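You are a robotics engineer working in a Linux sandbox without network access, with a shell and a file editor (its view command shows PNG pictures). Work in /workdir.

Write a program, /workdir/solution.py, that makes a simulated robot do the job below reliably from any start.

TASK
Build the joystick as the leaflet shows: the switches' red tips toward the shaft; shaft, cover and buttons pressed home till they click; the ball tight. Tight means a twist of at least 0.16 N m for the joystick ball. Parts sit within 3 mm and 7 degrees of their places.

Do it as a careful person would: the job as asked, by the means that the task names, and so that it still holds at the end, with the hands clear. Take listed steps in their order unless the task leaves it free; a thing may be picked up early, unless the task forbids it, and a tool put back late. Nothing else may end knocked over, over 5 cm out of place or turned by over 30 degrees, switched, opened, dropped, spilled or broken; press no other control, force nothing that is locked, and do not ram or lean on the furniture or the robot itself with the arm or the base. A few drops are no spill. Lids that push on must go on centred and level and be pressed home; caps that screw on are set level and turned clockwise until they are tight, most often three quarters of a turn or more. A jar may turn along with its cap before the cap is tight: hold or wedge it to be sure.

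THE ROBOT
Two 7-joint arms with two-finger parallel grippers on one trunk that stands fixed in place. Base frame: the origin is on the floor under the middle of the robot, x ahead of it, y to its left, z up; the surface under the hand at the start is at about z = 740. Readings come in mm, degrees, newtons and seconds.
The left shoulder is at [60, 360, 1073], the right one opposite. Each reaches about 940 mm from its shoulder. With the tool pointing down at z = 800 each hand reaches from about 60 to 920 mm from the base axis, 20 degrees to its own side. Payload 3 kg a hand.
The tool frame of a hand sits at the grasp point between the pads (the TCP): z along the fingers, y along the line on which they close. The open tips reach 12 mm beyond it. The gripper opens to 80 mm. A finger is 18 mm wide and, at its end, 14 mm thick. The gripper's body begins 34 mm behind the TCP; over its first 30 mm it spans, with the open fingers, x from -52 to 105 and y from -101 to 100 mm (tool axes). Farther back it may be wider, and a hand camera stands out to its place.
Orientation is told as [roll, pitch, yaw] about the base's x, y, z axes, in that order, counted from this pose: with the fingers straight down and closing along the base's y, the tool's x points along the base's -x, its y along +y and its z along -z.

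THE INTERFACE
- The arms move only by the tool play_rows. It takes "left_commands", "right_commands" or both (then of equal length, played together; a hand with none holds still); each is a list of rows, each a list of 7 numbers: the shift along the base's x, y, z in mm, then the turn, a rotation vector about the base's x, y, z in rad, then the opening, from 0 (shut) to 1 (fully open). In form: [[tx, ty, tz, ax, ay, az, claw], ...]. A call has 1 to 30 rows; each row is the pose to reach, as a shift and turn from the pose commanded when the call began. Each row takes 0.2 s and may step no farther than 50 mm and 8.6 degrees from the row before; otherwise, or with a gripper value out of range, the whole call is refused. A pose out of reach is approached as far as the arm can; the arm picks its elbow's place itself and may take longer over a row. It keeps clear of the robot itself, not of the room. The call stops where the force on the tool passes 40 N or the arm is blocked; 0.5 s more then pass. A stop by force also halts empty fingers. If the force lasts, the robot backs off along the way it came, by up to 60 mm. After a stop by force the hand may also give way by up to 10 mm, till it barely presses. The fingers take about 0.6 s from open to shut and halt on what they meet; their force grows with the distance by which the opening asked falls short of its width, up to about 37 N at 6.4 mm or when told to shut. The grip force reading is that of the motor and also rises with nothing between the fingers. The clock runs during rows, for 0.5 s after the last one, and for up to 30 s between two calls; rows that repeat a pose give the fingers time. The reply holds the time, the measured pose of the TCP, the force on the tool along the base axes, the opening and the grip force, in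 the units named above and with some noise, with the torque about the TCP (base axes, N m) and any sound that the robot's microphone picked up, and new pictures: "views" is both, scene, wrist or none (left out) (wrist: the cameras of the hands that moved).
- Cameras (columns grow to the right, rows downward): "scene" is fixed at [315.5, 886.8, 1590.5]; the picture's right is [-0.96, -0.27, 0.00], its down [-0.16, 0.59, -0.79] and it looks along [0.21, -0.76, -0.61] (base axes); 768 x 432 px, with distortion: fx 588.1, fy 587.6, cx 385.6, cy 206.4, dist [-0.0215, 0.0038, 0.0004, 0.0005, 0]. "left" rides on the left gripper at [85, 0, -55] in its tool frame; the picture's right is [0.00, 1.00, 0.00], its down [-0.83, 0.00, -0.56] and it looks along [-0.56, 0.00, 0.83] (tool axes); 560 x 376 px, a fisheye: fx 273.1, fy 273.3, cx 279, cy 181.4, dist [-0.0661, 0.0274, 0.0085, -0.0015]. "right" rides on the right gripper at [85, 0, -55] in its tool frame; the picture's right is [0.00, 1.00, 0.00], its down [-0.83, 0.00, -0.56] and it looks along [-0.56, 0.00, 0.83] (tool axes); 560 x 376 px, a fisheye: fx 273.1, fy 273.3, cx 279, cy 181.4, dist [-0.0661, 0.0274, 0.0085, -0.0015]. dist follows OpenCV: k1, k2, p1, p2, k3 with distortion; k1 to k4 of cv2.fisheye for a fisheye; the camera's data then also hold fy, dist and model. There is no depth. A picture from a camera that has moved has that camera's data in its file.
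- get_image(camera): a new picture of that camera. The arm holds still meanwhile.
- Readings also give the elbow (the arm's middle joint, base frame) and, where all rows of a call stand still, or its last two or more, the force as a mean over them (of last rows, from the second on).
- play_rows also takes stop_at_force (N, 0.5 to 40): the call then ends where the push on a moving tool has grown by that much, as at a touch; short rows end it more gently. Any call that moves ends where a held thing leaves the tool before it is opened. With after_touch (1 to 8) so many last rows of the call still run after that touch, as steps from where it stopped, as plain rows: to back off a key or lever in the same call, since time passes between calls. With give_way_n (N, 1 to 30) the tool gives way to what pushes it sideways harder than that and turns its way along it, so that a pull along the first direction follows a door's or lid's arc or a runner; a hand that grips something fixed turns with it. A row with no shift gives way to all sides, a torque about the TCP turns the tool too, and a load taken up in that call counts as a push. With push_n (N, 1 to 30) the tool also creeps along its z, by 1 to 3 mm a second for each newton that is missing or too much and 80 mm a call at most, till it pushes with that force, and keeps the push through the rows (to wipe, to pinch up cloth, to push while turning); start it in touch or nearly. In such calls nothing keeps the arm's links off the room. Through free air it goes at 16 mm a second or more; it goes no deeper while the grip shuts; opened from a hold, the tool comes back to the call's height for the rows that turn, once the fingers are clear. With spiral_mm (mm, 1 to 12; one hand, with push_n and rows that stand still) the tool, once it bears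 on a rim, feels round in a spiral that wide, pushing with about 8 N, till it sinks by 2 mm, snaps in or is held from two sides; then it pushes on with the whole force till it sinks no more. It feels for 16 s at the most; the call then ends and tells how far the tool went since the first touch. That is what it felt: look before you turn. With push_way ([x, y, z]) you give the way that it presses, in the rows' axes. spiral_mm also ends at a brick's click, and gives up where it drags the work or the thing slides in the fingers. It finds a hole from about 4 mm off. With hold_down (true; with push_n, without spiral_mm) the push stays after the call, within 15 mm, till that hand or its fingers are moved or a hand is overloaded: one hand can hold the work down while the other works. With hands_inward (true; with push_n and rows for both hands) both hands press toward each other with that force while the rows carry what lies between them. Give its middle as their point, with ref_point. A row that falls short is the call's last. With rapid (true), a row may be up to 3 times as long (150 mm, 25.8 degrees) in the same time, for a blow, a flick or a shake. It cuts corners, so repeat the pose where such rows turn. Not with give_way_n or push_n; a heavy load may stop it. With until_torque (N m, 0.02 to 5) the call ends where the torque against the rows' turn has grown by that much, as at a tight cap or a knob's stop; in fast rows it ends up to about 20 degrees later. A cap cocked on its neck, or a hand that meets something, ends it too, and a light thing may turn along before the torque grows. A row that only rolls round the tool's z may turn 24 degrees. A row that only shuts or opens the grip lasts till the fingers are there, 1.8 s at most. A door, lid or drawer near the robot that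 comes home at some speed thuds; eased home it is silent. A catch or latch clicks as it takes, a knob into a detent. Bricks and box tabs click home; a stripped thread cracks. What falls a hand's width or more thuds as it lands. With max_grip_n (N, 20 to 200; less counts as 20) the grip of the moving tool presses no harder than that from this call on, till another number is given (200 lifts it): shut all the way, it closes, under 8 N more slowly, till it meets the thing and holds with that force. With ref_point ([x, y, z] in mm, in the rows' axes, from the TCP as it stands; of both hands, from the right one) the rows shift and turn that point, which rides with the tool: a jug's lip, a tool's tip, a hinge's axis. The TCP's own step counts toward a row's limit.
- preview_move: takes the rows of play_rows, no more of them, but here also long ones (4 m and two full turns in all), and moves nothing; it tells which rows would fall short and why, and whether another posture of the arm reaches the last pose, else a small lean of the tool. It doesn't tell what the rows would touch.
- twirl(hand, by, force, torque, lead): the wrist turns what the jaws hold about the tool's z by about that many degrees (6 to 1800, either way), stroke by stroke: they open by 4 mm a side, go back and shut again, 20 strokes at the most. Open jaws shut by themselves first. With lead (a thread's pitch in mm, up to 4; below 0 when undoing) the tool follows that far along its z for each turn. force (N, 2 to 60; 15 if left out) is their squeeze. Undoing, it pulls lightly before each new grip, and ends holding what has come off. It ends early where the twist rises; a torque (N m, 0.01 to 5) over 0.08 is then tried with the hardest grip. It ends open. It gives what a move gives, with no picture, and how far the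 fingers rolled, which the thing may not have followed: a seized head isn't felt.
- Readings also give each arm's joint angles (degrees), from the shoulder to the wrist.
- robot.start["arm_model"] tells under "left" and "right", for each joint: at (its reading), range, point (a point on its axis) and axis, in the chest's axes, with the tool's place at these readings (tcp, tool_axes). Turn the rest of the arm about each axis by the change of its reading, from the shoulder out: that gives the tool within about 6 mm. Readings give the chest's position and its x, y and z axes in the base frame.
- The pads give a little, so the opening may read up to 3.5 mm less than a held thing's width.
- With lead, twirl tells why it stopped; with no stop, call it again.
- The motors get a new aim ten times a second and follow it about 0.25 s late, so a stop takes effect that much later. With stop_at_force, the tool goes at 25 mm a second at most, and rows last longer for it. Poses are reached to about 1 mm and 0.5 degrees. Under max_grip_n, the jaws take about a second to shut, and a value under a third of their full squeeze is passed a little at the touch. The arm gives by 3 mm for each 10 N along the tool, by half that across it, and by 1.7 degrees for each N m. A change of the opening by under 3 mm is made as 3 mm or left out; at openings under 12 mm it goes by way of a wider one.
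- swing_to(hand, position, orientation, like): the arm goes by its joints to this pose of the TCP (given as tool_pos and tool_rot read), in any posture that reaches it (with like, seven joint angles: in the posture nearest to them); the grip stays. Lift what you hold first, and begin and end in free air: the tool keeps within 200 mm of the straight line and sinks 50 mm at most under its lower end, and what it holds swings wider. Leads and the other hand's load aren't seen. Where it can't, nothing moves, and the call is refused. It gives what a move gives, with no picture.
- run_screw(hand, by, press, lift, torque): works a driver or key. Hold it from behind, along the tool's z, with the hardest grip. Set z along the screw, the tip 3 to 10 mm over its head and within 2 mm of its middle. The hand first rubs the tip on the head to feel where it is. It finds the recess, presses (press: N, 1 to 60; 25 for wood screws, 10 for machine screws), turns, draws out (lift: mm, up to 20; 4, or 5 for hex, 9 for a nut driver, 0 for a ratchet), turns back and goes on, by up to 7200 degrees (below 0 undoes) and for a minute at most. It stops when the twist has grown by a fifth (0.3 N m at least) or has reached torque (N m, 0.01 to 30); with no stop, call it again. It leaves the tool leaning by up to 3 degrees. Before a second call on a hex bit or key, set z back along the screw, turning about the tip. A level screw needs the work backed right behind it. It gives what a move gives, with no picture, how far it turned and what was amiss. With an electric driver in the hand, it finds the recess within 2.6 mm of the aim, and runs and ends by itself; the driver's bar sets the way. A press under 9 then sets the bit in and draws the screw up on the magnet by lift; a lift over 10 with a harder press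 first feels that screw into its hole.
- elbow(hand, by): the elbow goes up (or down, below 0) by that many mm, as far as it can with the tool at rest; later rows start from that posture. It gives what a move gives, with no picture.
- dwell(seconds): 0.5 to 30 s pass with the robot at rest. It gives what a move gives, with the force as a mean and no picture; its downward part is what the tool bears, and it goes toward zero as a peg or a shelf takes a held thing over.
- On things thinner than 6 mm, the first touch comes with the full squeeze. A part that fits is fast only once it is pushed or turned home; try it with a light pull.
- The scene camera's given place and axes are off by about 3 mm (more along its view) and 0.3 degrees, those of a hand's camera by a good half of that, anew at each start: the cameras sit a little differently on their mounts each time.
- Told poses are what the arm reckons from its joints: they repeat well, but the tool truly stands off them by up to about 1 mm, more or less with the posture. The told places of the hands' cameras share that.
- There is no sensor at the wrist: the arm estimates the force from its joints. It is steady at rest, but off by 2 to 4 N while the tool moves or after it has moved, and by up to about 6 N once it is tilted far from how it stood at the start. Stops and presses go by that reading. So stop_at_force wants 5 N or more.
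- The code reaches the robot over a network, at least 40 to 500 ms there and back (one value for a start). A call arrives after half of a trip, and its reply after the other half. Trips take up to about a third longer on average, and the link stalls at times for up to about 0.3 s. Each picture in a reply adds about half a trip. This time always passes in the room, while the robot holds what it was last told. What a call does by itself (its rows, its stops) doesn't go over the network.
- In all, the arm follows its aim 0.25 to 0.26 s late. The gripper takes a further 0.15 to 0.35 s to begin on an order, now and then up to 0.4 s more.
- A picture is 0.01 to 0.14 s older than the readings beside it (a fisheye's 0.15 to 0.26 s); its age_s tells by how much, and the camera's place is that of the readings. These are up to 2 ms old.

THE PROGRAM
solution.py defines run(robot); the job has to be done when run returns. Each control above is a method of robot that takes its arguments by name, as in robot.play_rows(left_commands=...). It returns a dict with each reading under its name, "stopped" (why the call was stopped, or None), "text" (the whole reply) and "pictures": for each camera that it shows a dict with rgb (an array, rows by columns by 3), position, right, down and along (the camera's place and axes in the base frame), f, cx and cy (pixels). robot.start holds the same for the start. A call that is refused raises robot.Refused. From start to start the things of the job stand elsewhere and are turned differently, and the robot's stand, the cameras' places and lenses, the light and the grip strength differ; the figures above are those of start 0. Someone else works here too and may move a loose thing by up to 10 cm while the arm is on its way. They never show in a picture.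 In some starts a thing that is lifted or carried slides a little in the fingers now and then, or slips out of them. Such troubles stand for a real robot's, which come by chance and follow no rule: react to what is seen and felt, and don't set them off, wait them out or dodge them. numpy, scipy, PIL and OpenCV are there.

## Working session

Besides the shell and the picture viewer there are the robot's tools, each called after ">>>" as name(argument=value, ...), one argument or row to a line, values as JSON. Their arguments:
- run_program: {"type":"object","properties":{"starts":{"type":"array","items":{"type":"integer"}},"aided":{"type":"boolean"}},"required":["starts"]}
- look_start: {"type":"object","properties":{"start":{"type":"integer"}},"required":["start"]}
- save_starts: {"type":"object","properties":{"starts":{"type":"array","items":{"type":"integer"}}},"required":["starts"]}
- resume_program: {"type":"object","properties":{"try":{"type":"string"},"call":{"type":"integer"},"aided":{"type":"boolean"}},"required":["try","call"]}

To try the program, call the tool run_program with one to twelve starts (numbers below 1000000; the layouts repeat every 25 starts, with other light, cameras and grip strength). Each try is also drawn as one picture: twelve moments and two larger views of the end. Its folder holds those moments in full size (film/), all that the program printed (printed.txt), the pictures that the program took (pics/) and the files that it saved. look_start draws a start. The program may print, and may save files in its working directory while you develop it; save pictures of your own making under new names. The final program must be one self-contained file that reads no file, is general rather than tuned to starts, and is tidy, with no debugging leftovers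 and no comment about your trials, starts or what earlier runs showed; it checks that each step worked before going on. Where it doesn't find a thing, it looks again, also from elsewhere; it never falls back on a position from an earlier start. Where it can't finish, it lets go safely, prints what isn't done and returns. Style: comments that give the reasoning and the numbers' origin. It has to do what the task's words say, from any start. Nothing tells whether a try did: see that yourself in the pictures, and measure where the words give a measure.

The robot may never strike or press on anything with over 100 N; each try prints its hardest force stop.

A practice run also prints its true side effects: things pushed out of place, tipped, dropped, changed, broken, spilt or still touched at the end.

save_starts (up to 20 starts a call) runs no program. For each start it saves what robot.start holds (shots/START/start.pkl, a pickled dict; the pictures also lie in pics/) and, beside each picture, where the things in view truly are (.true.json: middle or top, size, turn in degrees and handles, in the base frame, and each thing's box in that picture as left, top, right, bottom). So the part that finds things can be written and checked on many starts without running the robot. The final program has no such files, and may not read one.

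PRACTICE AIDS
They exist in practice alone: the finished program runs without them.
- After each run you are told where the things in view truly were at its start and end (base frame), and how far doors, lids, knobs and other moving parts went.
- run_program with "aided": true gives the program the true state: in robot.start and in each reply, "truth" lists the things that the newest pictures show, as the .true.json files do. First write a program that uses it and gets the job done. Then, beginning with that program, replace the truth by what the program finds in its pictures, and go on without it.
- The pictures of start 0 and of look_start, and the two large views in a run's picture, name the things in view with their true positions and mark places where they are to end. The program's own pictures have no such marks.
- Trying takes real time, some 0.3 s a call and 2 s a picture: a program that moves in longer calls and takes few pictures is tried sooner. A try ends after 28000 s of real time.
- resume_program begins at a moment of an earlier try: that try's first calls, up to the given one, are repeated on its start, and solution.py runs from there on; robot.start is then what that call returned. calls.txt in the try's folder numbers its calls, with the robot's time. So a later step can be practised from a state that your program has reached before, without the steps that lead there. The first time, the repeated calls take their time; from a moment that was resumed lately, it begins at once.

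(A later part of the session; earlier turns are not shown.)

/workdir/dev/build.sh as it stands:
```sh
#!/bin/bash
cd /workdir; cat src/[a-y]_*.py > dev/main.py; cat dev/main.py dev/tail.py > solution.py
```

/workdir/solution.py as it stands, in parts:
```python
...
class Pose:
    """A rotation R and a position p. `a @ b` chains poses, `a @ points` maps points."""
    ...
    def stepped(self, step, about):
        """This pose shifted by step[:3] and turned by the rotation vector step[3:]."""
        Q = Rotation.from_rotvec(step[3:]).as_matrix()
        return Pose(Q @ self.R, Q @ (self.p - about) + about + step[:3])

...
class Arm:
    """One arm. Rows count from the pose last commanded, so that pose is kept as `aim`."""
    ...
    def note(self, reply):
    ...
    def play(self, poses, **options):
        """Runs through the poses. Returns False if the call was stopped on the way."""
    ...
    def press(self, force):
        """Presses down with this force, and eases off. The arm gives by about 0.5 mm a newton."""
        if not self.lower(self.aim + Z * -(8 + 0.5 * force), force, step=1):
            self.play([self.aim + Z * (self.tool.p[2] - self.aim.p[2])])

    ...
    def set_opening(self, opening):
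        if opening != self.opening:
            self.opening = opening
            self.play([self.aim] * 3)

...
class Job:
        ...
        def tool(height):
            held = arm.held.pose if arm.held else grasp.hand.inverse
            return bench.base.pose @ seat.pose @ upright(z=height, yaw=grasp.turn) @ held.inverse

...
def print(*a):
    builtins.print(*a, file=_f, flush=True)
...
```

```bash
cd /workdir && ls dev runs | head -120 && cat dev/drops.py dev/summ.py dev/vw.py dev/sub.py dev/util.py
```

```text
dev:
bench.pkl
build.sh
cal0.pkl
cam.py
col.py
drops.py
kin.py
lib0.py
lib1.py
main.py
meas.py
meas2.py
meas3.py
mont.py
mover.py
show.py
slides.py
stats.py
sub.py
summ.py
surv.pkl
t1.py
t2.py
t3.py
t4.py
t5.py
t6.py
t7.py
t8.py
t9.py
tail.py
tail_survey.py
util.py
vw.py

runs:
002_start1
004_start20
005_start0
006_start0
007_start0
008_start0
009_start0
010_start0
011_start2
012_start1
012_start7
013_start10
013_start13
013_start14
013_start15
013_start20
013_start23
013_start3
013_start5
013_start7
013_start9
014_start0
015_start0
016_start0
017_start0
018_start1
019_start0
020_start1
021_start1
021_start26
022_start0
022_start1
022_start26
022_start4
022_start6
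022_start8
023_start11
023_start12
023_start16
023_start17
023_start18
023_start19
023_start2
023_start21
023_start22
023_start4
023_start6
023_start8
import sys,re,ast,numpy as np
for d in sys.argv[1:]:
    L=[]
    for l in open(d+'/calls.log'):
        m=re.match(r'(\d+) (\w+) (\w) ([\d.]+) (\[.*?\]) (\[.*?\]) ([\d.]+)',l)
        if m: L.append((int(m[1]),float(m[4]),np.array(ast.literal_eval(m[5])),float(m[7]),l))
    for i,c in enumerate(L):
        if 'left the tool' in c[4]:
            j=i-1
            while L[j-1][3]-L[j][3]<1.5: j-=1
            dist=sum(np.linalg.norm(L[k+1][2]-L[k][2]) for k in range(j,i))
            print(d[5:],'#',c[0],'w',L[j][3],'calls',i-j,'dt %.1f'%(c[1]-L[j][1]),'dist %.0f'%dist,'rise %.0f'%(c[2][2]-L[j][2][2]),re.search(r'row \d+',c[4])[0],'thud' if 'thud' in c[4] else '')
"""compact summary of runs: per seat the number of touches, spirals, clicks, seated score, troubles"""
import sys,re
for d in sys.argv[1:]:
    out=[];cur=None
    for l in open(d+'/log.txt'):
        l=l.rstrip()
        if l.startswith('=='):
            w=l.split(); out.append('| '+w[1][:3]+(w[2] if w[2].isdigit() else ''))
        elif ' gap ' in l: out.append('%.0f'%float(l.split(',')[-1].strip(' ]')) if abs(float(l.split(',')[-1].strip(' ]')))>9 else '%.1f'%float(l.split(',')[-1].strip(' ]')))
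        elif 'it sank' in l or 'spiral' in l: out.append('SP')
        elif ' pressed ' in l: out.append('p%s/%s'%(l.split(',')[-1].split(']')[0].strip()[:4],l.split()[-1]))
        elif ' seated ' in l: out.append('s'+re.search(r' s(\d\.\d\d)',l)[1][1:])
        elif ' fetch ' in l: out.append('F'+l.split()[3][0]+l.split()[4][:3])
        elif ' base ' in l and float(re.search(r' s(\d\.\d\d)',l)[1])<0.55: out.append('B'+re.search(r' s(\d\.\d\d)',l)[1][1:])
        elif ' twirl ' in l: out.append('tw'+re.search(r'rolled: ([-\d]+)',l)[1] if 'rolled' in l else l)
        elif re.match(r' \d+ v\d+ note',l): out.append('['+l.split('note',1)[1].strip()[:60]+']')
        elif l.startswith(('   #',' ')) or l.startswith(('The joy','clock','SKIP')): continue
        else: out.append('<<'+l[:int(90)]+'>>')
    print(d[5:],' '.join(out))
"""usage: vw.py rundir out.png sc n1 n2 ... : draws the fits of the given views"""
import sys; sys.path.insert(0,'/workdir/dev')
from util import *
def loadviews(d):
    views,saves=pickle.load(open(d+'/views.pkl','rb'))
    out=[]
    for n,p,m,t,w,tr,fits in views:
        v=View(p,Pose(*m),Pose(*t),w); v.n=n; v.truth=tr; v.fits=fits; out.append(v)
    return out,saves
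KINDS={k.name:k for k in (*LOOSE_KINDS,BASE)}
if __name__=='__main__':
    V,_=loadviews(sys.argv[1]); ims=[]
    for a in sys.argv[4:]:
        full=a.endswith('f'); i=int(a.rstrip('f')); v=V[i]
        th=[Thing(KINDS[f[1]],Pose(f[2],f[3])) for f in v.fits if f[1] in KINDS]
        ims.append(draw(v,th,float(sys.argv[3]) if not full else 1,full=full or not th,label=f'v{i}'))
    cv2.imwrite(sys.argv[2],mont(ims) if 0 else np.hstack([np.pad(im,((0,max(i.shape[0] for i in ims)-im.shape[0]),(0,4),(0,0))) for im in ims]))
def sub(p,a,b,n=1):
    s=open(p).read(); assert a in s,(p,a[:60]); open(p,'w').write(s.replace(a,b) if n==0 else s.replace(a,b,n))
def between(p,a,b,new):
    s=open(p).read(); i=s.index(a); j=s.index(b,i) if b else len(s); open(p,'w').write(s[:i]+new+s[j:])
A,B,C,D,E,F,G,H=['/workdir/src/'+n+'.py' for n in ('a_geometry','b_parts','c_vision','d_finding','e_arm','f_bench','g_planning','h_job')]
T='/workdir/dev/tail.py'
import sys,pickle,json; sys.path.insert(0,'/workdir/dev')
from main import *
from mont import mont
CAMPOSE=Pose(np.array([[0,1,0],[-0.827,0,-0.562],[-0.562,0,0.827]]).T,(85,0,-55))
u_,_,v_=np.linalg.svd(CAMPOSE.R); CAMPOSE.R=u_@v_
def mkview(p,mount=Pose(),w=80):
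    v=View(p,mount,None,w); v.tool=v.told@CAMPOSE.inverse; return v
def draw(v,things,sc=3,pad=25,others=(),full=False,label=''):
    uvs=[];oks=[]
    for t in things:
        P,uv,n,tn=v.outline(t.kind,t.pose); s=v.shows(P,others); uvs.append(uv); oks.append(s)
    uv=np.vstack(uvs) if uvs else np.zeros((0,2)); ok=np.concatenate(oks) if oks else []
    if full: lo=np.array([0,0]); hi=np.array([560,376])
    else: lo=np.clip(uv.min(0)-pad,0,(540,356)).astype(int); hi=np.clip(uv.max(0)+pad,(20,20),(560,376)).astype(int)
    im=cv2.resize(v.rgb[lo[1]:hi[1],lo[0]:hi[0],::-1].astype(np.uint8),None,fx=sc,fy=sc,interpolation=cv2.INTER_CUBIC)
    for u,o in zip(uv,ok): cv2.circle(im,tuple(np.round((u-lo+0.5)*sc-0.5).astype(int).tolist()),1 if sc>1.5 else 0,(255,255,0) if o else (255,0,255),-1)
    if label: cv2.putText(im,label,(3,12),0,0.4,(255,255,255))
    return im
def ps(t): return f'{t.kind.name} ({t.pose.p[0]:.2f},{t.pose.p[1]:.2f},{t.pose.p[2]:.2f}) yaw {t.pose.yaw:.1f} tilt {t.pose.tilt:.1f} s={t.score:.2f}'
NAMES={'micro switch':SWITCH,'centring bush':BUSH,'dust washer':WASHER,'shaft sleeve':SLEEVE,'joystick shaft':SHAFT,'joystick cover':COVER,'fire button':BUTTON,'joystick ball':BALL,'joystick base':BASE,'parts block':BLOCK}
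def truths(ts):
    d={}
    for t in ts:
        if t['name'] in NAMES:
            k=NAMES[t['name']]; R=turn(Z,t['yaw']); p=np.array(t['centre'])-R@k.middle
            d[(k.name,tuple(t['centre']))]=Thing(k,Pose(R,p))
    return list(d.values())
def loadsurvey(d):
    log=pickle.load(open(d+'/log.pkl','rb'))
    V={n:View(p,Pose(),Pose(R,t),w) for n,p,R,t,w,_ in log}
    return V,truths([t for l in log for t in l[5]])
import glob
SURV=['runs/012_start1']+sorted(glob.glob('runs/013_*'))
```

```bash
cd /workdir && grep -H -i "slipped\|left the tool" runs/0[12]*/log.txt | cut -c1-220; grep -c "^== " runs/02[0-3]*/log.txt
```

```text
runs/019_start0/log.txt:   #46 play_rows stopped in row 8 (right hand): the held thing left the tool; the commanded pose is now the measured one
runs/019_start0/log.txt:switch 1: the right arm was stopped: stopped in row 8 (right hand): the held thing left the tool; the commanded pose is now the measured one
runs/019_start0/log.txt:Stopped: the right arm was stopped: stopped in row 8 (right hand): the held thing left the tool; the commanded pose is now the measured one. Not done: switch 1, switch 2, switch 3, switch 4, shaft
runs/021_start1/log.txt:   #100 play_rows stopped in row 6 (right hand): the held thing left the tool; the commanded pose is now the measured one
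runs/021_start1/log.txt:switch 3: the right arm was stopped: stopped in row 6 (right hand): the held thing left the tool; the commanded pose is now the measured one
runs/021_start1/log.txt:   #155 play_rows stopped in row 4 (right hand): the held thing left the tool; the commanded pose is now the measured one
runs/021_start1/log.txt:switch 4: the right arm was stopped: stopped in row 4 (right hand): the held thing left the tool; the commanded pose is now the measured one
runs/021_start1/log.txt:   #190 play_rows stopped in row 10 (right hand): the held thing left the tool; the commanded pose is now the measured one
runs/021_start1/log.txt:switch 4: the right arm was stopped: stopped in row 10 (right hand): the held thing left the tool; the commanded pose is now the measured one
runs/021_start26/log.txt:   #117 play_rows stopped in row 6 (right hand): the held thing left the tool; the commanded pose is now the measured one
runs/021_start26/log.txt:switch 4: the right arm was stopped: stopped in row 6 (right hand): the held thing left the tool; the commanded pose is now the measured one
runs/022_start0/log.txt:   #209 play_rows stopped in row 10 (right hand): the held thing left the tool; the commanded pose is now the measured one
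runs/022_start0/log.txt:CYCLE 8 switch 16.0 FAIL the right arm was stopped: stopped in row 10 (right hand): the held thing left the tool; t 337.6
runs/022_start0/log.txt:   #506 play_rows stopped in row 6 (right hand): the held thing left the tool; the commanded pose is now the measured one
runs/022_start0/log.txt:CYCLE 22 switch 14.0 FAIL the right arm was stopped: stopped in row 6 (right hand): the held thing left the tool; th 755.5
runs/022_start1/log.txt:   #88 play_rows stopped in row 10 (right hand): the held thing left the tool; the commanded pose is now the measured one
runs/022_start1/log.txt:CYCLE 2 switch 16.0 FAIL the right arm was stopped: stopped in row 10 (right hand): the held thing left the tool; t 167.2
runs/022_start1/log.txt:   #301 play_rows stopped in row 1 (right hand): the held thing left the tool; the commanded pose is now the measured one
runs/022_start1/log.txt:CYCLE 12 bush 18.5 FAIL the right arm was stopped: stopped in row 1 (right hand): the held thing left the tool; th 497.6
runs/022_start26/log.txt:   #186 play_rows stopped in row 5 (right hand): the held thing left the tool; the commanded pose is now the measured one
runs/022_start26/log.txt:CYCLE 7 switch 16.0 FAIL the right arm was stopped: stopped in row 5 (right hand): the held thing left the tool; th 294.6
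runs/022_start26/log.txt:   #382 play_rows stopped in row 1 (right hand): the held thing left the tool; the commanded pose is now the measured one
runs/022_start4/log.txt:   #69 play_rows stopped in row 4 (right hand): the held thing left the tool; the commanded pose is now the measured one
runs/022_start4/log.txt:CYCLE 1 sleeve 17 FAIL the right arm was stopped: stopped in row 4 (right hand): the held thing left the tool; th 121.0
runs/022_start4/log.txt:   #188 play_rows stopped in row 10 (right hand): the held thing left the tool; the commanded pose is now the measured one
runs/022_start4/log.txt:CYCLE 6 switch 16.0 FAIL the right arm was stopped: stopped in row 10 (right hand): the held thing left the tool; t 305.5
runs/023_start16/log.txt:   #263 play_rows stopped in row 4 (right hand): the held thing left the tool; the commanded pose is now the measured one
runs/023_start16/log.txt:cover: the cover slipped out of the fingers
runs/023_start18/log.txt:   #224 play_rows stopped in row 5 (right hand): the held thing left the tool; the commanded pose is now the measured one
runs/023_start18/log.txt:bush: the bush slipped out of the fingers
runs/020_start1/log.txt:2
runs/021_start1/log.txt:12
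runs/021_start26/log.txt:12
runs/022_start0/log.txt:0
runs/022_start1/log.txt:0
runs/022_start26/log.txt:0
runs/022_start4/log.txt:0
runs/022_start6/log.txt:0
runs/022_start8/log.txt:0
runs/023_start11/log.txt:12
runs/023_start12/log.txt:12
runs/023_start16/log.txt:12
runs/023_start17/log.txt:12
runs/023_start18/log.txt:12
runs/023_start19/log.txt:12
runs/023_start2/log.txt:7
runs/023_start21/log.txt:12
runs/023_start22/log.txt:7
runs/023_start4/log.txt:7
runs/023_start6/log.txt:12
runs/023_start8/log.txt:12
```

```bash
cd /workdir && python dev/summ.py runs/023_* | cut -c1-520; grep -n twirl runs/023_start6/calls.log runs/023_start8/calls.log | cut -c1-600; tail -8 runs/023_start6/calls.txt; cat dev/mover.py; grep -rl preview_move runs/*/calls.txt
```

```text
023_start11 | swi1 0.3 s.81 | swi2 -0.2 s.78 | swi3 -0.3 s.87 | swi4 Frswi -0.2 s.81 | sha 2.5 p1.0/1 s.00 | bus 1.7 s.69 | cov 0.6 p-0.8/1 s.91 | but1 0.5 p-2.2/1 s.98 | but2 1.7 p-1.6/1 s.00 | was 0.8 s.64 | sle -0.5 s.83 | bal -0.3 tw720 tw720 tw720 tw2 s.42
023_start12 | swi1 -0.0 s.73 | swi2 0.2 s.71 | swi3 Frswi 3.1 3.7 -0.4 s.79 | swi4 Frswi -0.1 s.85 | sha 2.5 p1.1/1 s.92 | bus 1.6 s.57 | cov 0.9 p-0.3/1 s.88 | but1 2.2 p1.2/1 s.98 | but2 2.0 p0.9/1 s.95 | was 1.1 s.68 | sle -0.6 s.74 | bal -0.2 tw720 tw720 tw679 s.44
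023_start16 | swi1 -0.3 s.85 | swi2 0.4 s.98 | swi3 0.2 s.90 | swi4 Frswi -0.5 s.81 | sha 2.5 p1.1/1 s.00 | bus 2.2 s.81 | cov <<cover: the cover slipped out of the fingers>> 0.6 p-2.2/1 s.72 | but1 1.6 p-2.1/1 s.98 | but2 0.6 p-1.7/1 s.95 | was 14 13 13 1.1 s.63 | sle 11 -1.0 s.77 | bal -0.4 tw720 tw720 tw720 tw2 s.44
023_start17 Frbut | swi1 -0.2 s.81 | swi2 0.0 s.77 | swi3 -0.4 s.69 | swi4 -0.2 s.85 | sha 2.6 p1.1/1 s.97 | bus 2.5 s.72 | cov Frcov <<cover: the right arm falls short of [821.  71. 825.]>> Frcov 0.8 p-3.5/1 s.87 | but1 2.0 p-1.7/1 s.98 | but2 1.8 p-1.3/1 s.93 | was 1.3 s.63 | sle 11 -0.9 s.72 | bal -0.2 tw720 tw720 tw720 tw2 s.38
023_start18 | swi1 -0.1 s.69 | swi2 2.6 6.6 5.3 2.7 s.75 | swi3 -0.4 s.77 | swi4 2.1 4.0 3.1 0.1 s.77 | sha 2.2 p1.0/1 s.84 | bus <<bush: the bush slipped out of the fingers>> 2.2 s.65 | cov Frcov 0.9 p-0.6/1 s.87 | but1 2.0 p-2.0/1 s.93 | but2 1.9 p-1.7/1 s.91 | was <<washer: the fingers did not close on the washer as they should>> <<washer: the fingers did not close on the washer as they should>> <<washer: the fingers did not close on the washer as they should>> <<washer: the fingers did not close on the washer a
023_start19 | swi1 -0.1 s.87 | swi2 0.0 s.77 | swi3 0.3 s.77 | swi4 4.2 4.0 3.2 3.9 3.1 SP -0.1 s.79 | sha 2.3 p1.2/1 s.91 | bus 43 1.7 s.86 | cov Frcov 1.2 p-3.6/1 s.85 | but1 1.9 p-1.6/1 s.93 | but2 8.0 p-2.3/1 s.98 | was 15 15 15 15 SP 2.3 s.63 | sle -0.7 s.74 | bal -0.5 tw720 tw720 tw720 tw1 s.40
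023_start2 | swi1 0.1 s.88 | swi2 0.1 s.90 | swi3 -0.4 s.88 | swi4 Frswi 0.1 s.83 | sha 2.5 p1.3/1 s.89 | bus 43 1.8 s.78 | cov Frcov <<cover: the cover is no longer where it was>> Frcov <<cover: the cover is no longer where it was>> Frcov <<cover: the cover is no longer where it was>> Frcov <<cover: the cover is no longer where it was>> Frcov <<cover: the cover is no longer where it was>> <<Stopped: the cover could not be fitted. Not done: cover, button 1, button 2, washer, sleev>>
023_start21 | swi1 -0.2 s.79 | swi2 -0.3 s.71 | swi3 -0.2 s.79 | swi4 Frswi B.51 0.1 s.90 | sha 2.2 p1.0/1 s.92 | bus 1.5 s.75 | cov 1.1 p-2.3/1 s.86 | but1 2.0 p-1.4/1 s.98 | but2 1.9 p-1.9/1 s.93 | was 0.9 s.65 | sle -0.9 s.83 | bal -0.4 tw720 tw720 tw720 tw2 s.40
023_start22 | swi1 <<switch 1: the switch is no longer where it was>> -0.0 s.50 | swi2 0.0 s.52 | swi3 -0.1 s.52 | swi4 Frswi -0.3 s.64 | sha 2.4 p1.1/1 s.86 | bus 1.6 s.48 | cov Flcov <<cover: the right arm was stopped: None>> Flcov <<cover: the right arm was stopped: None>> Flcov <<cover: the right arm was stopped: None>> Flcov <<cover: the right arm was stopped: None>> Flcov <<cover: the right arm was stopped: None>> <<Stopped: the cover could not be fitted. Not done: cover, button 1, button 2, washer, sleev>>
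023_start4 | swi1 <<switch 1: the switch is no longer where it was>> 0.0 s.73 | swi2 2.2 3.9 3.0 -0.2 s.81 | swi3 0.3 s.69 | swi4 Frswi -0.1 s.71 | sha 2.4 p0.8/1 s.97 | bus 43 43 s.70 | cov 6.3 6.3 6.1 6.2 SP 6.0 6.3 6.2 6.2 6.2 SP 6.2 6.1 6.4 6.8 6.7 5.9 <<cover: the cover does not go in>> <<Stopped: the cover does not go in. Not done: cover, button 1, button 2, washer, sleeve, ba>>
023_start6 | swi1 0.1 s.81 | swi2 -0.2 s.69 | swi3 0.0 s.73 | swi4 Frswi 0.1 s.58 | sha 2.6 p1.2/1 s.94 | bus 1.8 s.61 | cov 0.8 p-0.2/1 s.88 | but1 0.6 p-2.4/1 s.95 | but2 1.8 p-2.2/1 s.93 | was <<washer: the fingers did not close on the washer as they should>> <<washer: the fingers did not close on the washer as they should>> 1.0 s.57 | sle -0.7 s.64 | bal -0.2 tw720 tw720 tw683 s.38
023_start8 | swi1 -0.0 s.75 | swi2 0.0 s.83 | swi3 0.3 s.79 | swi4 0.0 s.77 | sha 2.4 p1.3/1 s.94 | bus 2.0 s.62 | cov -0.1 p-3.6/1 s.77 | but1 1.4 p-1.6/1 s.91 | but2 1.7 p-2.3/1 s.88 | was 1.0 s.58 | sle -0.8 s.64 | bal -0.3 tw720 tw720 tw683 s.42
runs/023_start6/calls.log:287:499 twirl r 879.1 [629.4, -206.2, 834.8] [0.1, 0.0, -0.4] 50.6 [0.8, 0.8, -1.3] [-0.08, -0.16, 0.03] E [266.2, -280.0, 1314.0] [24.8, 28.0, -9.5, 118.5, 8.2, 34.0, 9.9] {'hand': 'right', 'by': 720, 'force': 20, 'torque': 0.3, 'lead': 1.0} None ['fingers rolled: 720.0', 'strokes: 6']
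runs/023_start6/calls.log:288:500 twirl r 932.7 [629.7, -205.9, 832.5] [0.5, -0.2, -0.9] 50.6 [1.8, 1.4, 0.3] [-0.13, 0.06, 0.17] E [269.9, -293.0, 1314.0] [19.3, 27.9, -4.1, 118.7, 4.3, 33.1, 13.0] {'hand': 'right', 'by': 720, 'force': 20, 'torque': 0.3, 'lead': 1.0} None ['fingers rolled: 720.0', 'strokes: 6']
runs/023_start6/calls.log:289:501 twirl r 994.8 [630.1, -206.0, 829.4] [1.1, -0.6, -1.7] 50.6 [1.5, -0.5, -1.2] [0.09, -0.12, 0.16] E [272.0, -295.1, 1313.0] [18.1, 28.2, -3.0, 119.0, 4.4, 32.1, 13.4] {'hand': 'right', 'by': 720, 'force': 20, 'torque': 0.3, 'lead': 1.0} the twist at the wrist rose to the torque asked for ['fingers rolled: 683.0', 'strokes: 7']
runs/023_start8/calls.log:236:402 twirl r 702.5 [629.4, -156.2, 833.8] [0.3, 0.4, -15.3] 51.2 [-3.4, 0.1, -2.7] [0.05, -0.5, -0.11] E [267.1, -262.2, 1306.0] [28.5, 30.0, -8.9, 114.9, 8.5, 35.8, 29.1] {'hand': 'right', 'by': 720, 'force': 20, 'torque': 0.3, 'lead': 1.0} None ['fingers rolled: 720.0', 'strokes: 6']
runs/023_start8/calls.log:237:403 twirl r 756.9 [630.1, -156.1, 832.3] [0.4, 0.4, -15.6] 51.2 [-3.0, -0.8, -2.0] [0.15, -0.29, -0.02] E [268.0, -262.0, 1305.1] [28.3, 30.2, -8.7, 114.9, 8.5, 35.5, 29.4] {'hand': 'right', 'by': 720, 'force': 20, 'torque': 0.3, 'lead': 1.0} None ['fingers rolled: 720.0', 'strokes: 6']
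runs/023_start8/calls.log:238:404 twirl r 818.5 [630.0, -157.0, 830.3] [1.5, 0.0, 44.1] 51.0 [-2.3, 0.6, -1.6] [-0.07, -0.16, -0.06] E [283.1, -299.0, 1304.1] [13.0, 30.4, 6.5, 114.6, -3.3, 35.8, -22.8] {'hand': 'right', 'by': 720, 'force': 20, 'torque': 0.3, 'lead': 1.0} the twist at the wrist rose to the torque asked for ['fingers rolled: 683.0', 'strokes: 7']
501 994.8 s twirl
502 996.5 s play_rows
503 997.4 s play_rows
504 998.4 s play_rows
505 1000.0 s play_rows
506 1001.4 s dwell
507 1001.6 s get_image
508 1004.1 s play_rows
import sys; sys.path.insert(0,'/workdir/dev')
from vw import *
for d in sys.argv[1:]:
    V,_=loadviews(d); last={}
    for i,v in enumerate(V):
        for t in v.truth or []:
            if t['name'] in ('micro switch','fire button') or t['name'].startswith('white kit'): continue
            k=t['name']; c=np.array(t['centre'])
            if k in last and np.linalg.norm(c-last[k][0])>12 and abs(c[2]-last[k][0][2])<2 and v.tool is not None and apart(c,v.tool.p)>6:
                print(d[5:],k,last[k][0],'->',c,'views',last[k][1],i,'hand',V[last[k][1]].tool.p,v.tool.p)
            last[k]=(c,i)
runs/012_start1/calls.txt
```

```bash
cd /workdir && dev/build.sh && cat >> solution.py <<'EOF'

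def _run(robot):
    arm = Arm(robot, 'right'); arm.opening = arm.width
    def truth():
        r = robot.get_image(camera='right')
        return [(t['name'], t['centre'], t['yaw']) for t in r['truth'] if t['name'] in ('joystick base', 'joystick ball', 'joystick cover')]
    def mz(n=25):
        m = np.array([robot.dwell(seconds=0.5)['right_moment'] for _ in range(n)])
        return m.mean(0).round(3), m.std(0).round(3)
    r = robot.get_image(camera='right')
    print(r['truth'][:3])
    r = robot.preview_move(right_commands=[[100, 0, 100, 0, 0, 0, 1], [400, 100, 0, 0, 0, 0, 1]]); print({k: v for k, v in r.items() if k != 'pictures'})
    r = robot.preview_move(right_commands=[[0, 0, 100, 0, 0, 0, 1]]); print(r['text'])
    r = robot.preview_move(right_commands=[[0, 0, 100, 0, 1.5, 0, 1]]); print(r['text'])
    r = robot.preview_move(right_commands=[[0, 0, 100, 0, -1.2, 0, 1]]); print(r['text'])
    print(robot.dwell(seconds=10)['text'])
    print('open', mz(), truth())
    print('long', [robot.dwell(seconds=10)['right_moment'] for _ in range(6)])
    arm.set_opening(0)
    print('shut', arm.width, mz(), truth())
    for i in range(10):
        arm.play([arm.aim.stepped(np.r_[0, 0, 0, 0, 0, -np.radians(1.5)], arm.aim.p)])
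        print(i, round(arm.tool.yaw, 1), mz(), truth())
EOF
```

```text
(no output)
```

>>> resume_program(
  try="023_start6",
  call=501,
  aided=true,
)

```text
start 6: the program ran to its end; ended at 1451 s after 335 calls; force stops 0; side effects: stick ball is still touched; picture: runs/024_start6/film.png
truly, at the start (base frame, mm): micro switch middle [417.0, -83.0, 745.0], turned -117.0 degrees; micro switch middle [526.0, -281.0, 745.0], turned -54.0 degrees; micro switch middle [766.0, -305.0, 745.0], turned 173.0 degrees; micro switch middle [714.0, -340.0, 745.0], turned -67.0 degrees; centring bush middle [791.0, -201.0, 747.0], turned 1.0 degrees; dust washer middle [638.0, -447.0, 752.0], turned -74.0 degrees; shaft sleeve middle [499.0, -228.0, 746.0], turned 25.0 degrees; joystick shaft middle [621.0, -386.0, 777.0], turned -74.0 degrees; joystick cover middle [560.0, 36.0, 763.0], turned 94.0 degrees; fire button middle [440.0, 30.0, 754.0], turned 134.0 degrees; fire button middle [483.0, -432.0, 754.0], turned 51.0 degrees; joystick ball middle [681.0, -87.0, 756.0], turned -1.0 degrees; blue adapter middle [600.0, 175.0, 748.0], turned -98.0 degrees; screw tin middle [695.0, 175.0, 750.0], turned -70.0 degrees; white kit box right front ear middle [510.0, 252.0, 741.0], turned to -0.0 degrees (shut 90.0, open 0.0); white kit box right side middle [608.0, 252.0, 741.0], turned to 0.0 degrees (shut 90.0, open 0.0)
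truly, at the end (base frame, mm): micro switch middle [655.0, -212.0, 760.0], turned 77.0 degrees; micro switch middle [624.0, -231.0, 760.0], turned -14.0 degrees; micro switch middle [636.0, -182.0, 760.0], turned 166.0 degrees; micro switch middle [605.0, -200.0, 760.0], turned -104.0 degrees; centring bush middle [630.0, -207.0, 773.0], turned -13.0 degrees; dust washer middle [630.0, -206.0, 796.0], turned 23.0 degrees; shaft sleeve middle [630.0, -206.0, 804.0], turned -34.0 degrees; joystick shaft middle [630.0, -206.0, 788.0], turned -13.0 degrees; joystick cover middle [624.0, -230.0, 772.0], turned -104.0 degrees; fire button middle [635.0, -275.0, 781.0], turned 91.0 degrees; fire button middle [594.0, -266.0, 781.0], turned 52.0 degrees; joystick ball middle [630.0, -206.0, 827.0], turned -29.0 degrees; joystick base middle [624.0, -230.0, 750.0], turned -104.0 degrees; parts block middle [630.0, -417.0, 745.0], turned -74.0 degrees; leaflet middle [932.0, -270.0, 873.0], turned -90.0 degrees; white kit box inner wall middle [463.0, 360.0, 741.0], turned to 0.0 degrees (shut 90.0, open 0.0)
truly, parts that move: white kit box right front ear turns from 90 (shut) to 0 (open) degrees: -0 at the start, -0 to -0 on the way, -0 at the end; white kit box right side turns from 90 (shut) to 0 (open) degrees: 0 at the start, 0 to 0 on the way, 0 at the end; white kit box inner wall turns from 90 (shut) to 0 (open) degrees: 0 at the start, 0 to 0 on the way, 0 at the end; white kit box wall top turns from 90 (shut) to 0 (open) degrees: -0 at the start, -0 to -0 on the way, -0 at the end; white kit box front wall turns from 90 (shut) to 0 (open) degrees: -0 at the start, -0 to -0 on the way, -0 at the end; white kit box left front ear turns from 90 (shut) to 0 (open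) degrees: -0 at the start, -0 to -0 on the way, -0 at the end
9 164.0 (array([0.14 , 0.035, 0.47 ]), array([0.02 , 0.022, 0.088])) [('joystick cover', [624.0, -230.0, 772.0], -104.0), ('joystick ball', [630.0, -206.0, 827.0], -29.0), ('joystick base', [624.0, -230.0, 750.0], -104.0)]
clock 1451 real 926 cpu 2
```

```bash
cd /workdir && cut -c1-900 runs/024_start6/log.txt
```

```text
[{'name': 'micro switch', 'centre': [656.0, -207.0, 760.0], 'size': [28.0, 19.0, 11.0], 'yaw': 89.0, 'tilt': 0, 'foot_top_z': [755.0, 766.0]}, {'name': 'micro switch', 'centre': [630.0, -231.0, 760.0], 'size': [28.0, 19.0, 11.0], 'yaw': -2.0, 'tilt': 0, 'foot_top_z': [755.0, 766.0]}, {'name': 'micro switch', 'centre': [631.0, -181.0, 760.0], 'size': [28.0, 19.0, 11.0], 'yaw': 178.0, 'tilt': 0, 'foot_top_z': [755.0, 766.0]}]
{'stopped': None, 'text': 'right hand would fall short: row 2 (row 2: the arm is stretched; short by 203.0 mm and 0.0 degrees; no clear posture reaches the last pose from here)', 'right hand would fall short': 'row 2 (row 2: the arm is stretched; short by 203.0 mm and 0.0 degrees; no clear posture reaches the last pose from here)', 'truth': [{'name': 'micro switch', 'centre': [656.0, -207.0, 760.0], 'size': [28.0, 19.0, 11.0], 'yaw': 89.0, 'tilt': 0, 'foot_top_z': [755.0, 766.0]}, {'name': 'micro switch', 'centre': [630.0, -231.0, 760.0], 'size': [28.0, 19.0, 11.0], 'yaw': -2.0, 'tilt': 0, 'foot_top_z': [755.0, 766.0]}, {'name': 'micro switch', 'centre': [631.0, -181.0, 760.0], 'size': [28.0, 19.0, 11.0], 'yaw': 178.0, 'tilt': 0, 'foot_top_z': [755.0, 766.0]}, {'name': 'micro switch', 'centre': [605.0, -205.0, 760.0], 'size': [28.0, 19.0, 11.0], 'yaw': -92.0, 'tilt': 0, 'foot_top_z': [75
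every row is in reach
right hand would fall short: row 1 (row 1: the arm is stretched; short by 28.0 mm and 24.0 degrees; no clear posture reaches the last pose from here)
every row is in reach
clock: 1006.6
left_tool_pos: [340.0, 399.7, 1054.9]
left_tool_rot: [0.0, 0.2, 0.0]
left_contact_force: [0.2, 0.8, -1.8]
left_mean force: [0.18, 0.81, -1.85]
left_moment: [0.04, 0.02, -0.02]
left_width: 80.0
left_finger_force: 0.0
left_joint angles: [7.3, -51.6, -14.6, 163.2, -12.2, 68.1, 2.9]
left_elbow: [-134.1, 406.1, 1331.9]
right_tool_pos: [629.9, -206.0, 829.4]
right_tool_rot: [1.1, -0.6, -1.7]
right_contact_force: [1.5, -0.6, -1.3]
right_mean force: [1.5, -0.51, -1.2]
right_moment: [0.12, -0.13, 0.17]
right_width: 50.6
right_finger_force: 0.0
right_joint angles: [18.1, 28.2, -3.0, 119.0, 4.4, 32.1, 13.4]
right_elbow: [272.0, -295.1, 1313.0]
chest position: [-0.1, -0.2, 1073.0]
chest axes: [[1.0, 0.0, 0.0], [0.0, 1.0, 0.0], [0.0, 0.0, 1.0]]
open (array([ 0.116, -0.127,  0.172]), array([0.008, 0.007, 0.004])) [('joystick cover', [630.0, -230.0, 772.0], -92.0), ('joystick ball', [630.0, -206.0, 827.0], -16.0), ('joystick base', [630.0, -230.0, 750.0], -92.0)]
long [[0.13, -0.12, 0.17], [0.13, -0.13, 0.17], [0.13, -0.12, 0.17], [0.13, -0.12, 0.17], [0.14, -0.14, 0.17], [0.15, -0.12, 0.17]]
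shut 32.5 (array([ 0.168, -0.119,  0.184]), array([0.009, 0.006, 0.012])) [('joystick cover', [630.0, -230.0, 772.0], -92.0), ('joystick ball', [630.0, -206.0, 828.0], -16.0), ('joystick base', [630.0, -230.0, 750.0], -92.0)]
0 177.3 (array([ 0.26 , -0.092,  0.284]), array([0.014, 0.015, 0.045])) [('joystick cover', [630.0, -230.0, 772.0], -92.0), ('joystick ball', [630.0, -206.0, 827.0], -17.0), ('joystick base', [630.0, -230.0, 750.0], -92.0)]
1 176.3 (array([ 0.327, -0.12 ,  0.533]), array([0.035, 0.012, 0.041])) [('joystick cover', [630.0, -230.0, 772.0], -92.0), ('joystick ball', [631.0, -206.0, 827.0], -18.0), ('joystick base', [630.0, -230.0, 750.0], -92.0)]
2 174.6 (array([0.292, 0.032, 0.425]), array([0.018, 0.011, 0.023])) [('joystick cover', [629.0, -230.0, 772.0], -94.0), ('joystick ball', [631.0, -206.0, 827.0], -19.0), ('joystick base', [629.0, -230.0, 750.0], -94.0)]
3 173.2 (array([0.306, 0.048, 0.465]), array([0.016, 0.01 , 0.028])) [('joystick cover', [629.0, -230.0, 772.0], -95.0), ('joystick ball', [631.0, -206.0, 827.0], -21.0), ('joystick base', [629.0, -230.0, 750.0], -95.0)]
4 171.5 (array([ 0.193, -0.108,  0.411]), array([0.015, 0.011, 0.019])) [('joystick cover', [628.0, -230.0, 772.0], -97.0), ('joystick ball', [630.0, -206.0, 827.0], -22.0), ('joystick base', [628.0, -230.0, 750.0], -97.0)]
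5 170.2 (array([ 0.211, -0.056,  0.356]), array([0.032, 0.009, 0.018])) [('joystick cover', [627.0, -230.0, 772.0], -98.0), ('joystick ball', [631.0, -206.0, 827.0], -24.0), ('joystick base', [627.0, -230.0, 750.0], -98.0)]
6 168.7 (array([ 0.283, -0.027,  0.275]), array([0.022, 0.012, 0.021])) [('joystick cover', [627.0, -230.0, 772.0], -99.0), ('joystick ball', [630.0, -206.0, 827.0], -25.0), ('joystick base', [627.0, -230.0, 750.0], -99.0)]
7 167.2 (array([0.198, 0.024, 0.486]), array([0.014, 0.007, 0.024])) [('joystick cover', [626.0, -230.0, 772.0], -101.0), ('joystick ball', [631.0, -206.0, 827.0], -27.0), ('joystick base', [626.0, -230.0, 750.0], -101.0)]
8 165.3 (array([0.296, 0.058, 0.31 ]), array([0.011, 0.011, 0.031])) [('joystick cover', [625.0, -230.0, 772.0], -103.0), ('joystick ball', [630.0, -207.0, 827.0], -28.0), ('joystick base', [625.0, -230.0, 750.0], -103.0)]
9 164.0 (array([0.14 , 0.035, 0.47 ]), array([0.02 , 0.022, 0.088])) [('joystick cover', [624.0, -230.0, 772.0], -104.0), ('joystick ball', [630.0, -206.0, 827.0], -29.0), ('joystick base', [624.0, -230.0, 750.0], -104.0)]
clock 1451 real 926 cpu 2
```

```bash
cd /workdir && dev/build.sh && cat >> solution.py <<'EOF'

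def _run(robot):
    arm = Arm(robot, 'right'); arm.opening = arm.width
    def truth():
        r = robot.get_image(camera='right')
        return [(t['name'][9:], t['centre'], t['yaw']) for t in r['truth'] if t['name'] in ('joystick base', 'joystick ball')]
    def mz():
        r = robot.dwell(seconds=1); arm.note(r)
        return r['right_moment'], r['right_contact_force'], round(arm.tool.yaw, 1)
    print('open', mz(), truth())
    arm.set_opening(0)
    print('shut', arm.width, mz(), truth())
    arm.press(15)
    print('pressed', mz(), truth())
    for T in (0.2, 0.3, 0.4, 0.6, 0.9):
        arm.play([arm.aim] * 3, push_n=20); arm.aim = Pose(arm.aim.R, arm.aim.p)
        print('push', mz())
        start = arm.aim
        arm.play([start.stepped(np.r_[0, 0, 0, 0, 0, -np.radians(0.5 * k)], start.p) for k in range(1, 31)], push_n=20, until_torque=T)
        print(T, arm.reply['stopped'], arm.reply['right_moment'], mz(), truth())
        arm.set_opening(45); arm.aim = Pose(start.R, start.p); arm.play([arm.aim] * 2)
        print('open', mz(), truth())
        arm.set_opening(0)
        print('shut', mz())
EOF
```

```text
(no output)
```

>>> resume_program(
  try="023_start6",
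  call=501,
  aided=true,
)

```text
start 6: the program ran to its end; ended at 1091 s after 63 calls; force stops 0; side effects: stick ball is still touched; picture: runs/025_start6/film.png
truly, at the start (base frame, mm): micro switch middle [417.0, -83.0, 745.0], turned -117.0 degrees; micro switch middle [526.0, -281.0, 745.0], turned -54.0 degrees; micro switch middle [766.0, -305.0, 745.0], turned 173.0 degrees; micro switch middle [714.0, -340.0, 745.0], turned -67.0 degrees; centring bush middle [791.0, -201.0, 747.0], turned 1.0 degrees; dust washer middle [638.0, -447.0, 752.0], turned -74.0 degrees; shaft sleeve middle [499.0, -228.0, 746.0], turned 25.0 degrees; joystick shaft middle [621.0, -386.0, 777.0], turned -74.0 degrees; joystick cover middle [560.0, 36.0, 763.0], turned 94.0 degrees; fire button middle [440.0, 30.0, 754.0], turned 134.0 degrees; fire button middle [483.0, -432.0, 754.0], turned 51.0 degrees; joystick ball middle [681.0, -87.0, 756.0], turned -1.0 degrees; blue adapter middle [600.0, 175.0, 748.0], turned -98.0 degrees; screw tin middle [695.0, 175.0, 750.0], turned -70.0 degrees; white kit box right front ear middle [510.0, 252.0, 741.0], turned to -0.0 degrees (shut 90.0, open 0.0); white kit box right side middle [608.0, 252.0, 741.0], turned to 0.0 degrees (shut 90.0, open 0.0)
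truly, at the end (base frame, mm): dust washer middle [631.0, -206.0, 796.0], turned 35.0 degrees; shaft sleeve middle [631.0, -206.0, 804.0], turned -22.0 degrees; joystick cover middle [630.0, -230.0, 772.0], turned -92.0 degrees; fire button middle [650.0, -272.0, 781.0], turned 103.0 degrees; fire button middle [608.0, -271.0, 781.0], turned 64.0 degrees; joystick ball middle [631.0, -206.0, 827.0], turned -17.0 degrees; joystick base middle [630.0, -230.0, 750.0], turned -92.0 degrees; parts block middle [630.0, -417.0, 745.0], turned -74.0 degrees; leaflet middle [932.0, -270.0, 873.0], turned -90.0 degrees; white kit box inner wall middle [463.0, 360.0, 741.0], turned to 0.0 degrees (shut 90.0, open 0.0); white kit box wall top middle [488.0, 360.0, 741.0], turned to -0.0 degrees (shut 90.0, open 0.0); white kit box front wall middle [513.0, 360.0, 741.0], turned to -0.0 degrees (shut 90.0, open 0.0); white kit box left front ear middle [510.0, 468.0, 741.0], turned to -0.0 degrees (shut 90.0, open 0.0); white kit box right front ear middle [510.0, 252.0, 741.0], turned to -0.0 degrees (shut 90.0, open 0.0); blue adapter middle [600.0, 175.0, 748.0], turned -98.0 degrees; screw tin middle [695.0, 175.0, 750.0], turned -70.0 degrees
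truly, parts that move: white kit box right front ear turns from 90 (shut) to 0 (open) degrees: -0 at the start, -0 to -0 on the way, -0 at the end; white kit box right side turns from 90 (shut) to 0 (open) degrees: 0 at the start, 0 to 0 on the way, 0 at the end; white kit box inner wall turns from 90 (shut) to 0 (open) degrees: 0 at the start, 0 to 0 on the way, 0 at the end; white kit box wall top turns from 90 (shut) to 0 (open) degrees: -0 at the start, -0 to -0 on the way, -0 at the end; white kit box front wall turns from 90 (shut) to 0 (open) degrees: -0 at the start, -0 to -0 on the way, -0 at the end; white kit box left front ear turns from 90 (shut) to 0 (open) degrees: -0 at the start, -0 to -0 on the way, -0 at the end
shut ([-0.05, 0.08, 0.11], [2.0, -0.1, -1.4], np.float64(158.2))
clock 1091 real 192 cpu 1
```

```bash
cd /workdir && cut -c1-400 runs/025_start6/log.txt
```

```text
open ([0.09, -0.13, 0.16], [1.5, -0.5, -1.2], np.float64(178.3)) [('ball', [630.0, -206.0, 827.0], -16.0), ('base', [630.0, -230.0, 750.0], -92.0)]
shut 32.5 ([0.12, -0.12, 0.18], [1.5, -0.5, -1.1], np.float64(178.3)) [('ball', [630.0, -206.0, 828.0], -16.0), ('base', [630.0, -230.0, 750.0], -92.0)]
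pressed ([0.09, -0.14, 0.21], [0.9, -0.7, -1.1], np.float64(178.4)) [('ball', [631.0, -206.0, 828.0], -16.0), ('base', [630.0, -230.0, 750.0], -92.0)]
push ([0.05, -0.11, 0.2], [-7.4, -3.1, 19.6], np.float64(178.3))
   #11 play_rows stopped in row 3 (right hand): the torque grew by the amount asked; the commanded pose is now the measured one
0.2 stopped in row 3 (right hand): the torque grew by the amount asked; the commanded pose is now the measured one [0.14, -0.08, 0.18] ([0.13, -0.05, 0.18], [0.9, -0.9, -1.1], np.float64(177.7)) [('ball', [631.0, -206.0, 828.0], -16.0), ('base', [630.0, -230.0, 750.0], -92.0)]
open ([0.05, -0.09, 0.2], [1.0, -0.5, -1.4], np.float64(177.7)) [('ball', [630.0, -206.0, 827.0], -16.0), ('base', [630.0, -230.0, 750.0], -92.0)]
shut ([0.08, -0.09, 0.26], [0.7, -1.7, -1.0], np.float64(177.8))
push ([0.08, -0.04, 0.29], [-7.8, -3.9, 19.7], np.float64(177.9))
   #22 play_rows stopped in row 7 (right hand): the torque grew by the amount asked; the commanded pose is now the measured one
0.3 stopped in row 7 (right hand): the torque grew by the amount asked; the commanded pose is now the measured one [-0.03, 0.05, 0.29] ([-0.01, 0.06, 0.26], [0.5, -1.2, -0.8], np.float64(175.4)) [('ball', [631.0, -206.0, 827.0], -17.0), ('base', [630.0, -230.0, 750.0], -92.0)]
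open ([0.09, 0.03, 0.14], [0.7, -0.6, -1.4], np.float64(175.3)) [('ball', [631.0, -206.0, 827.0], -17.0), ('base', [630.0, -230.0, 750.0], -92.0)]
shut ([0.06, 0.08, 0.15], [0.6, -0.9, -1.4], np.float64(175.4))
push ([0.06, 0.14, 0.21], [-8.1, -3.6, 19.5], np.float64(175.5))
   #33 play_rows stopped in row 4 (right hand): the torque grew by the amount asked; the commanded pose is now the measured one
0.4 stopped in row 4 (right hand): the torque grew by the amount asked; the commanded pose is now the measured one [0.11, 0.06, 0.07] ([0.1, 0.06, 0.08], [0.1, -0.9, -1.4], np.float64(175.0)) [('ball', [630.0, -206.0, 827.0], -17.0), ('base', [630.0, -230.0, 750.0], -92.0)]
open ([0.17, 0.0, 0.11], [1.2, -0.8, -1.2], np.float64(175.0)) [('ball', [630.0, -206.0, 827.0], -17.0), ('base', [630.0, -230.0, 750.0], -92.0)]
shut ([0.13, 0.01, 0.14], [1.2, -1.1, -0.9], np.float64(175.0))
push ([0.13, 0.12, 0.2], [-7.5, -3.8, 19.6], np.float64(175.1))
   #44 play_rows stopped in row 8 (right hand): the torque grew by the amount asked; the commanded pose is now the measured one
0.6 stopped in row 8 (right hand): the torque grew by the amount asked; the commanded pose is now the measured one [0.08, 0.05, 0.23] ([0.09, 0.03, 0.27], [0.9, -0.7, -1.3], np.float64(172.7)) [('ball', [631.0, -206.0, 827.0], -17.0), ('base', [630.0, -230.0, 750.0], -92.0)]
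open ([0.08, 0.02, 0.17], [1.3, -0.5, -1.5], np.float64(172.8)) [('ball', [631.0, -206.0, 827.0], -17.0), ('base', [630.0, -230.0, 750.0], -92.0)]
shut ([0.05, 0.03, 0.21], [1.3, -0.5, -1.5], np.float64(172.8))
push ([0.03, 0.15, 0.25], [-10.3, -4.1, 20.3], np.float64(172.9))
0.9 None [-0.03, 0.24, 0.53] ([0.0, 0.21, 0.47], [-3.7, -6.3, 20.3], np.float64(158.4)) [('ball', [631.0, -206.0, 827.0], -17.0), ('base', [630.0, -230.0, 750.0], -92.0)]
open ([-0.08, 0.07, 0.11], [2.0, 0.0, -1.2], np.float64(158.3)) [('ball', [631.0, -206.0, 827.0], -17.0), ('base', [630.0, -230.0, 750.0], -92.0)]
shut ([-0.05, 0.08, 0.11], [2.0, -0.1, -1.4], np.float64(158.2))
clock 1091 real 192 cpu 1
```

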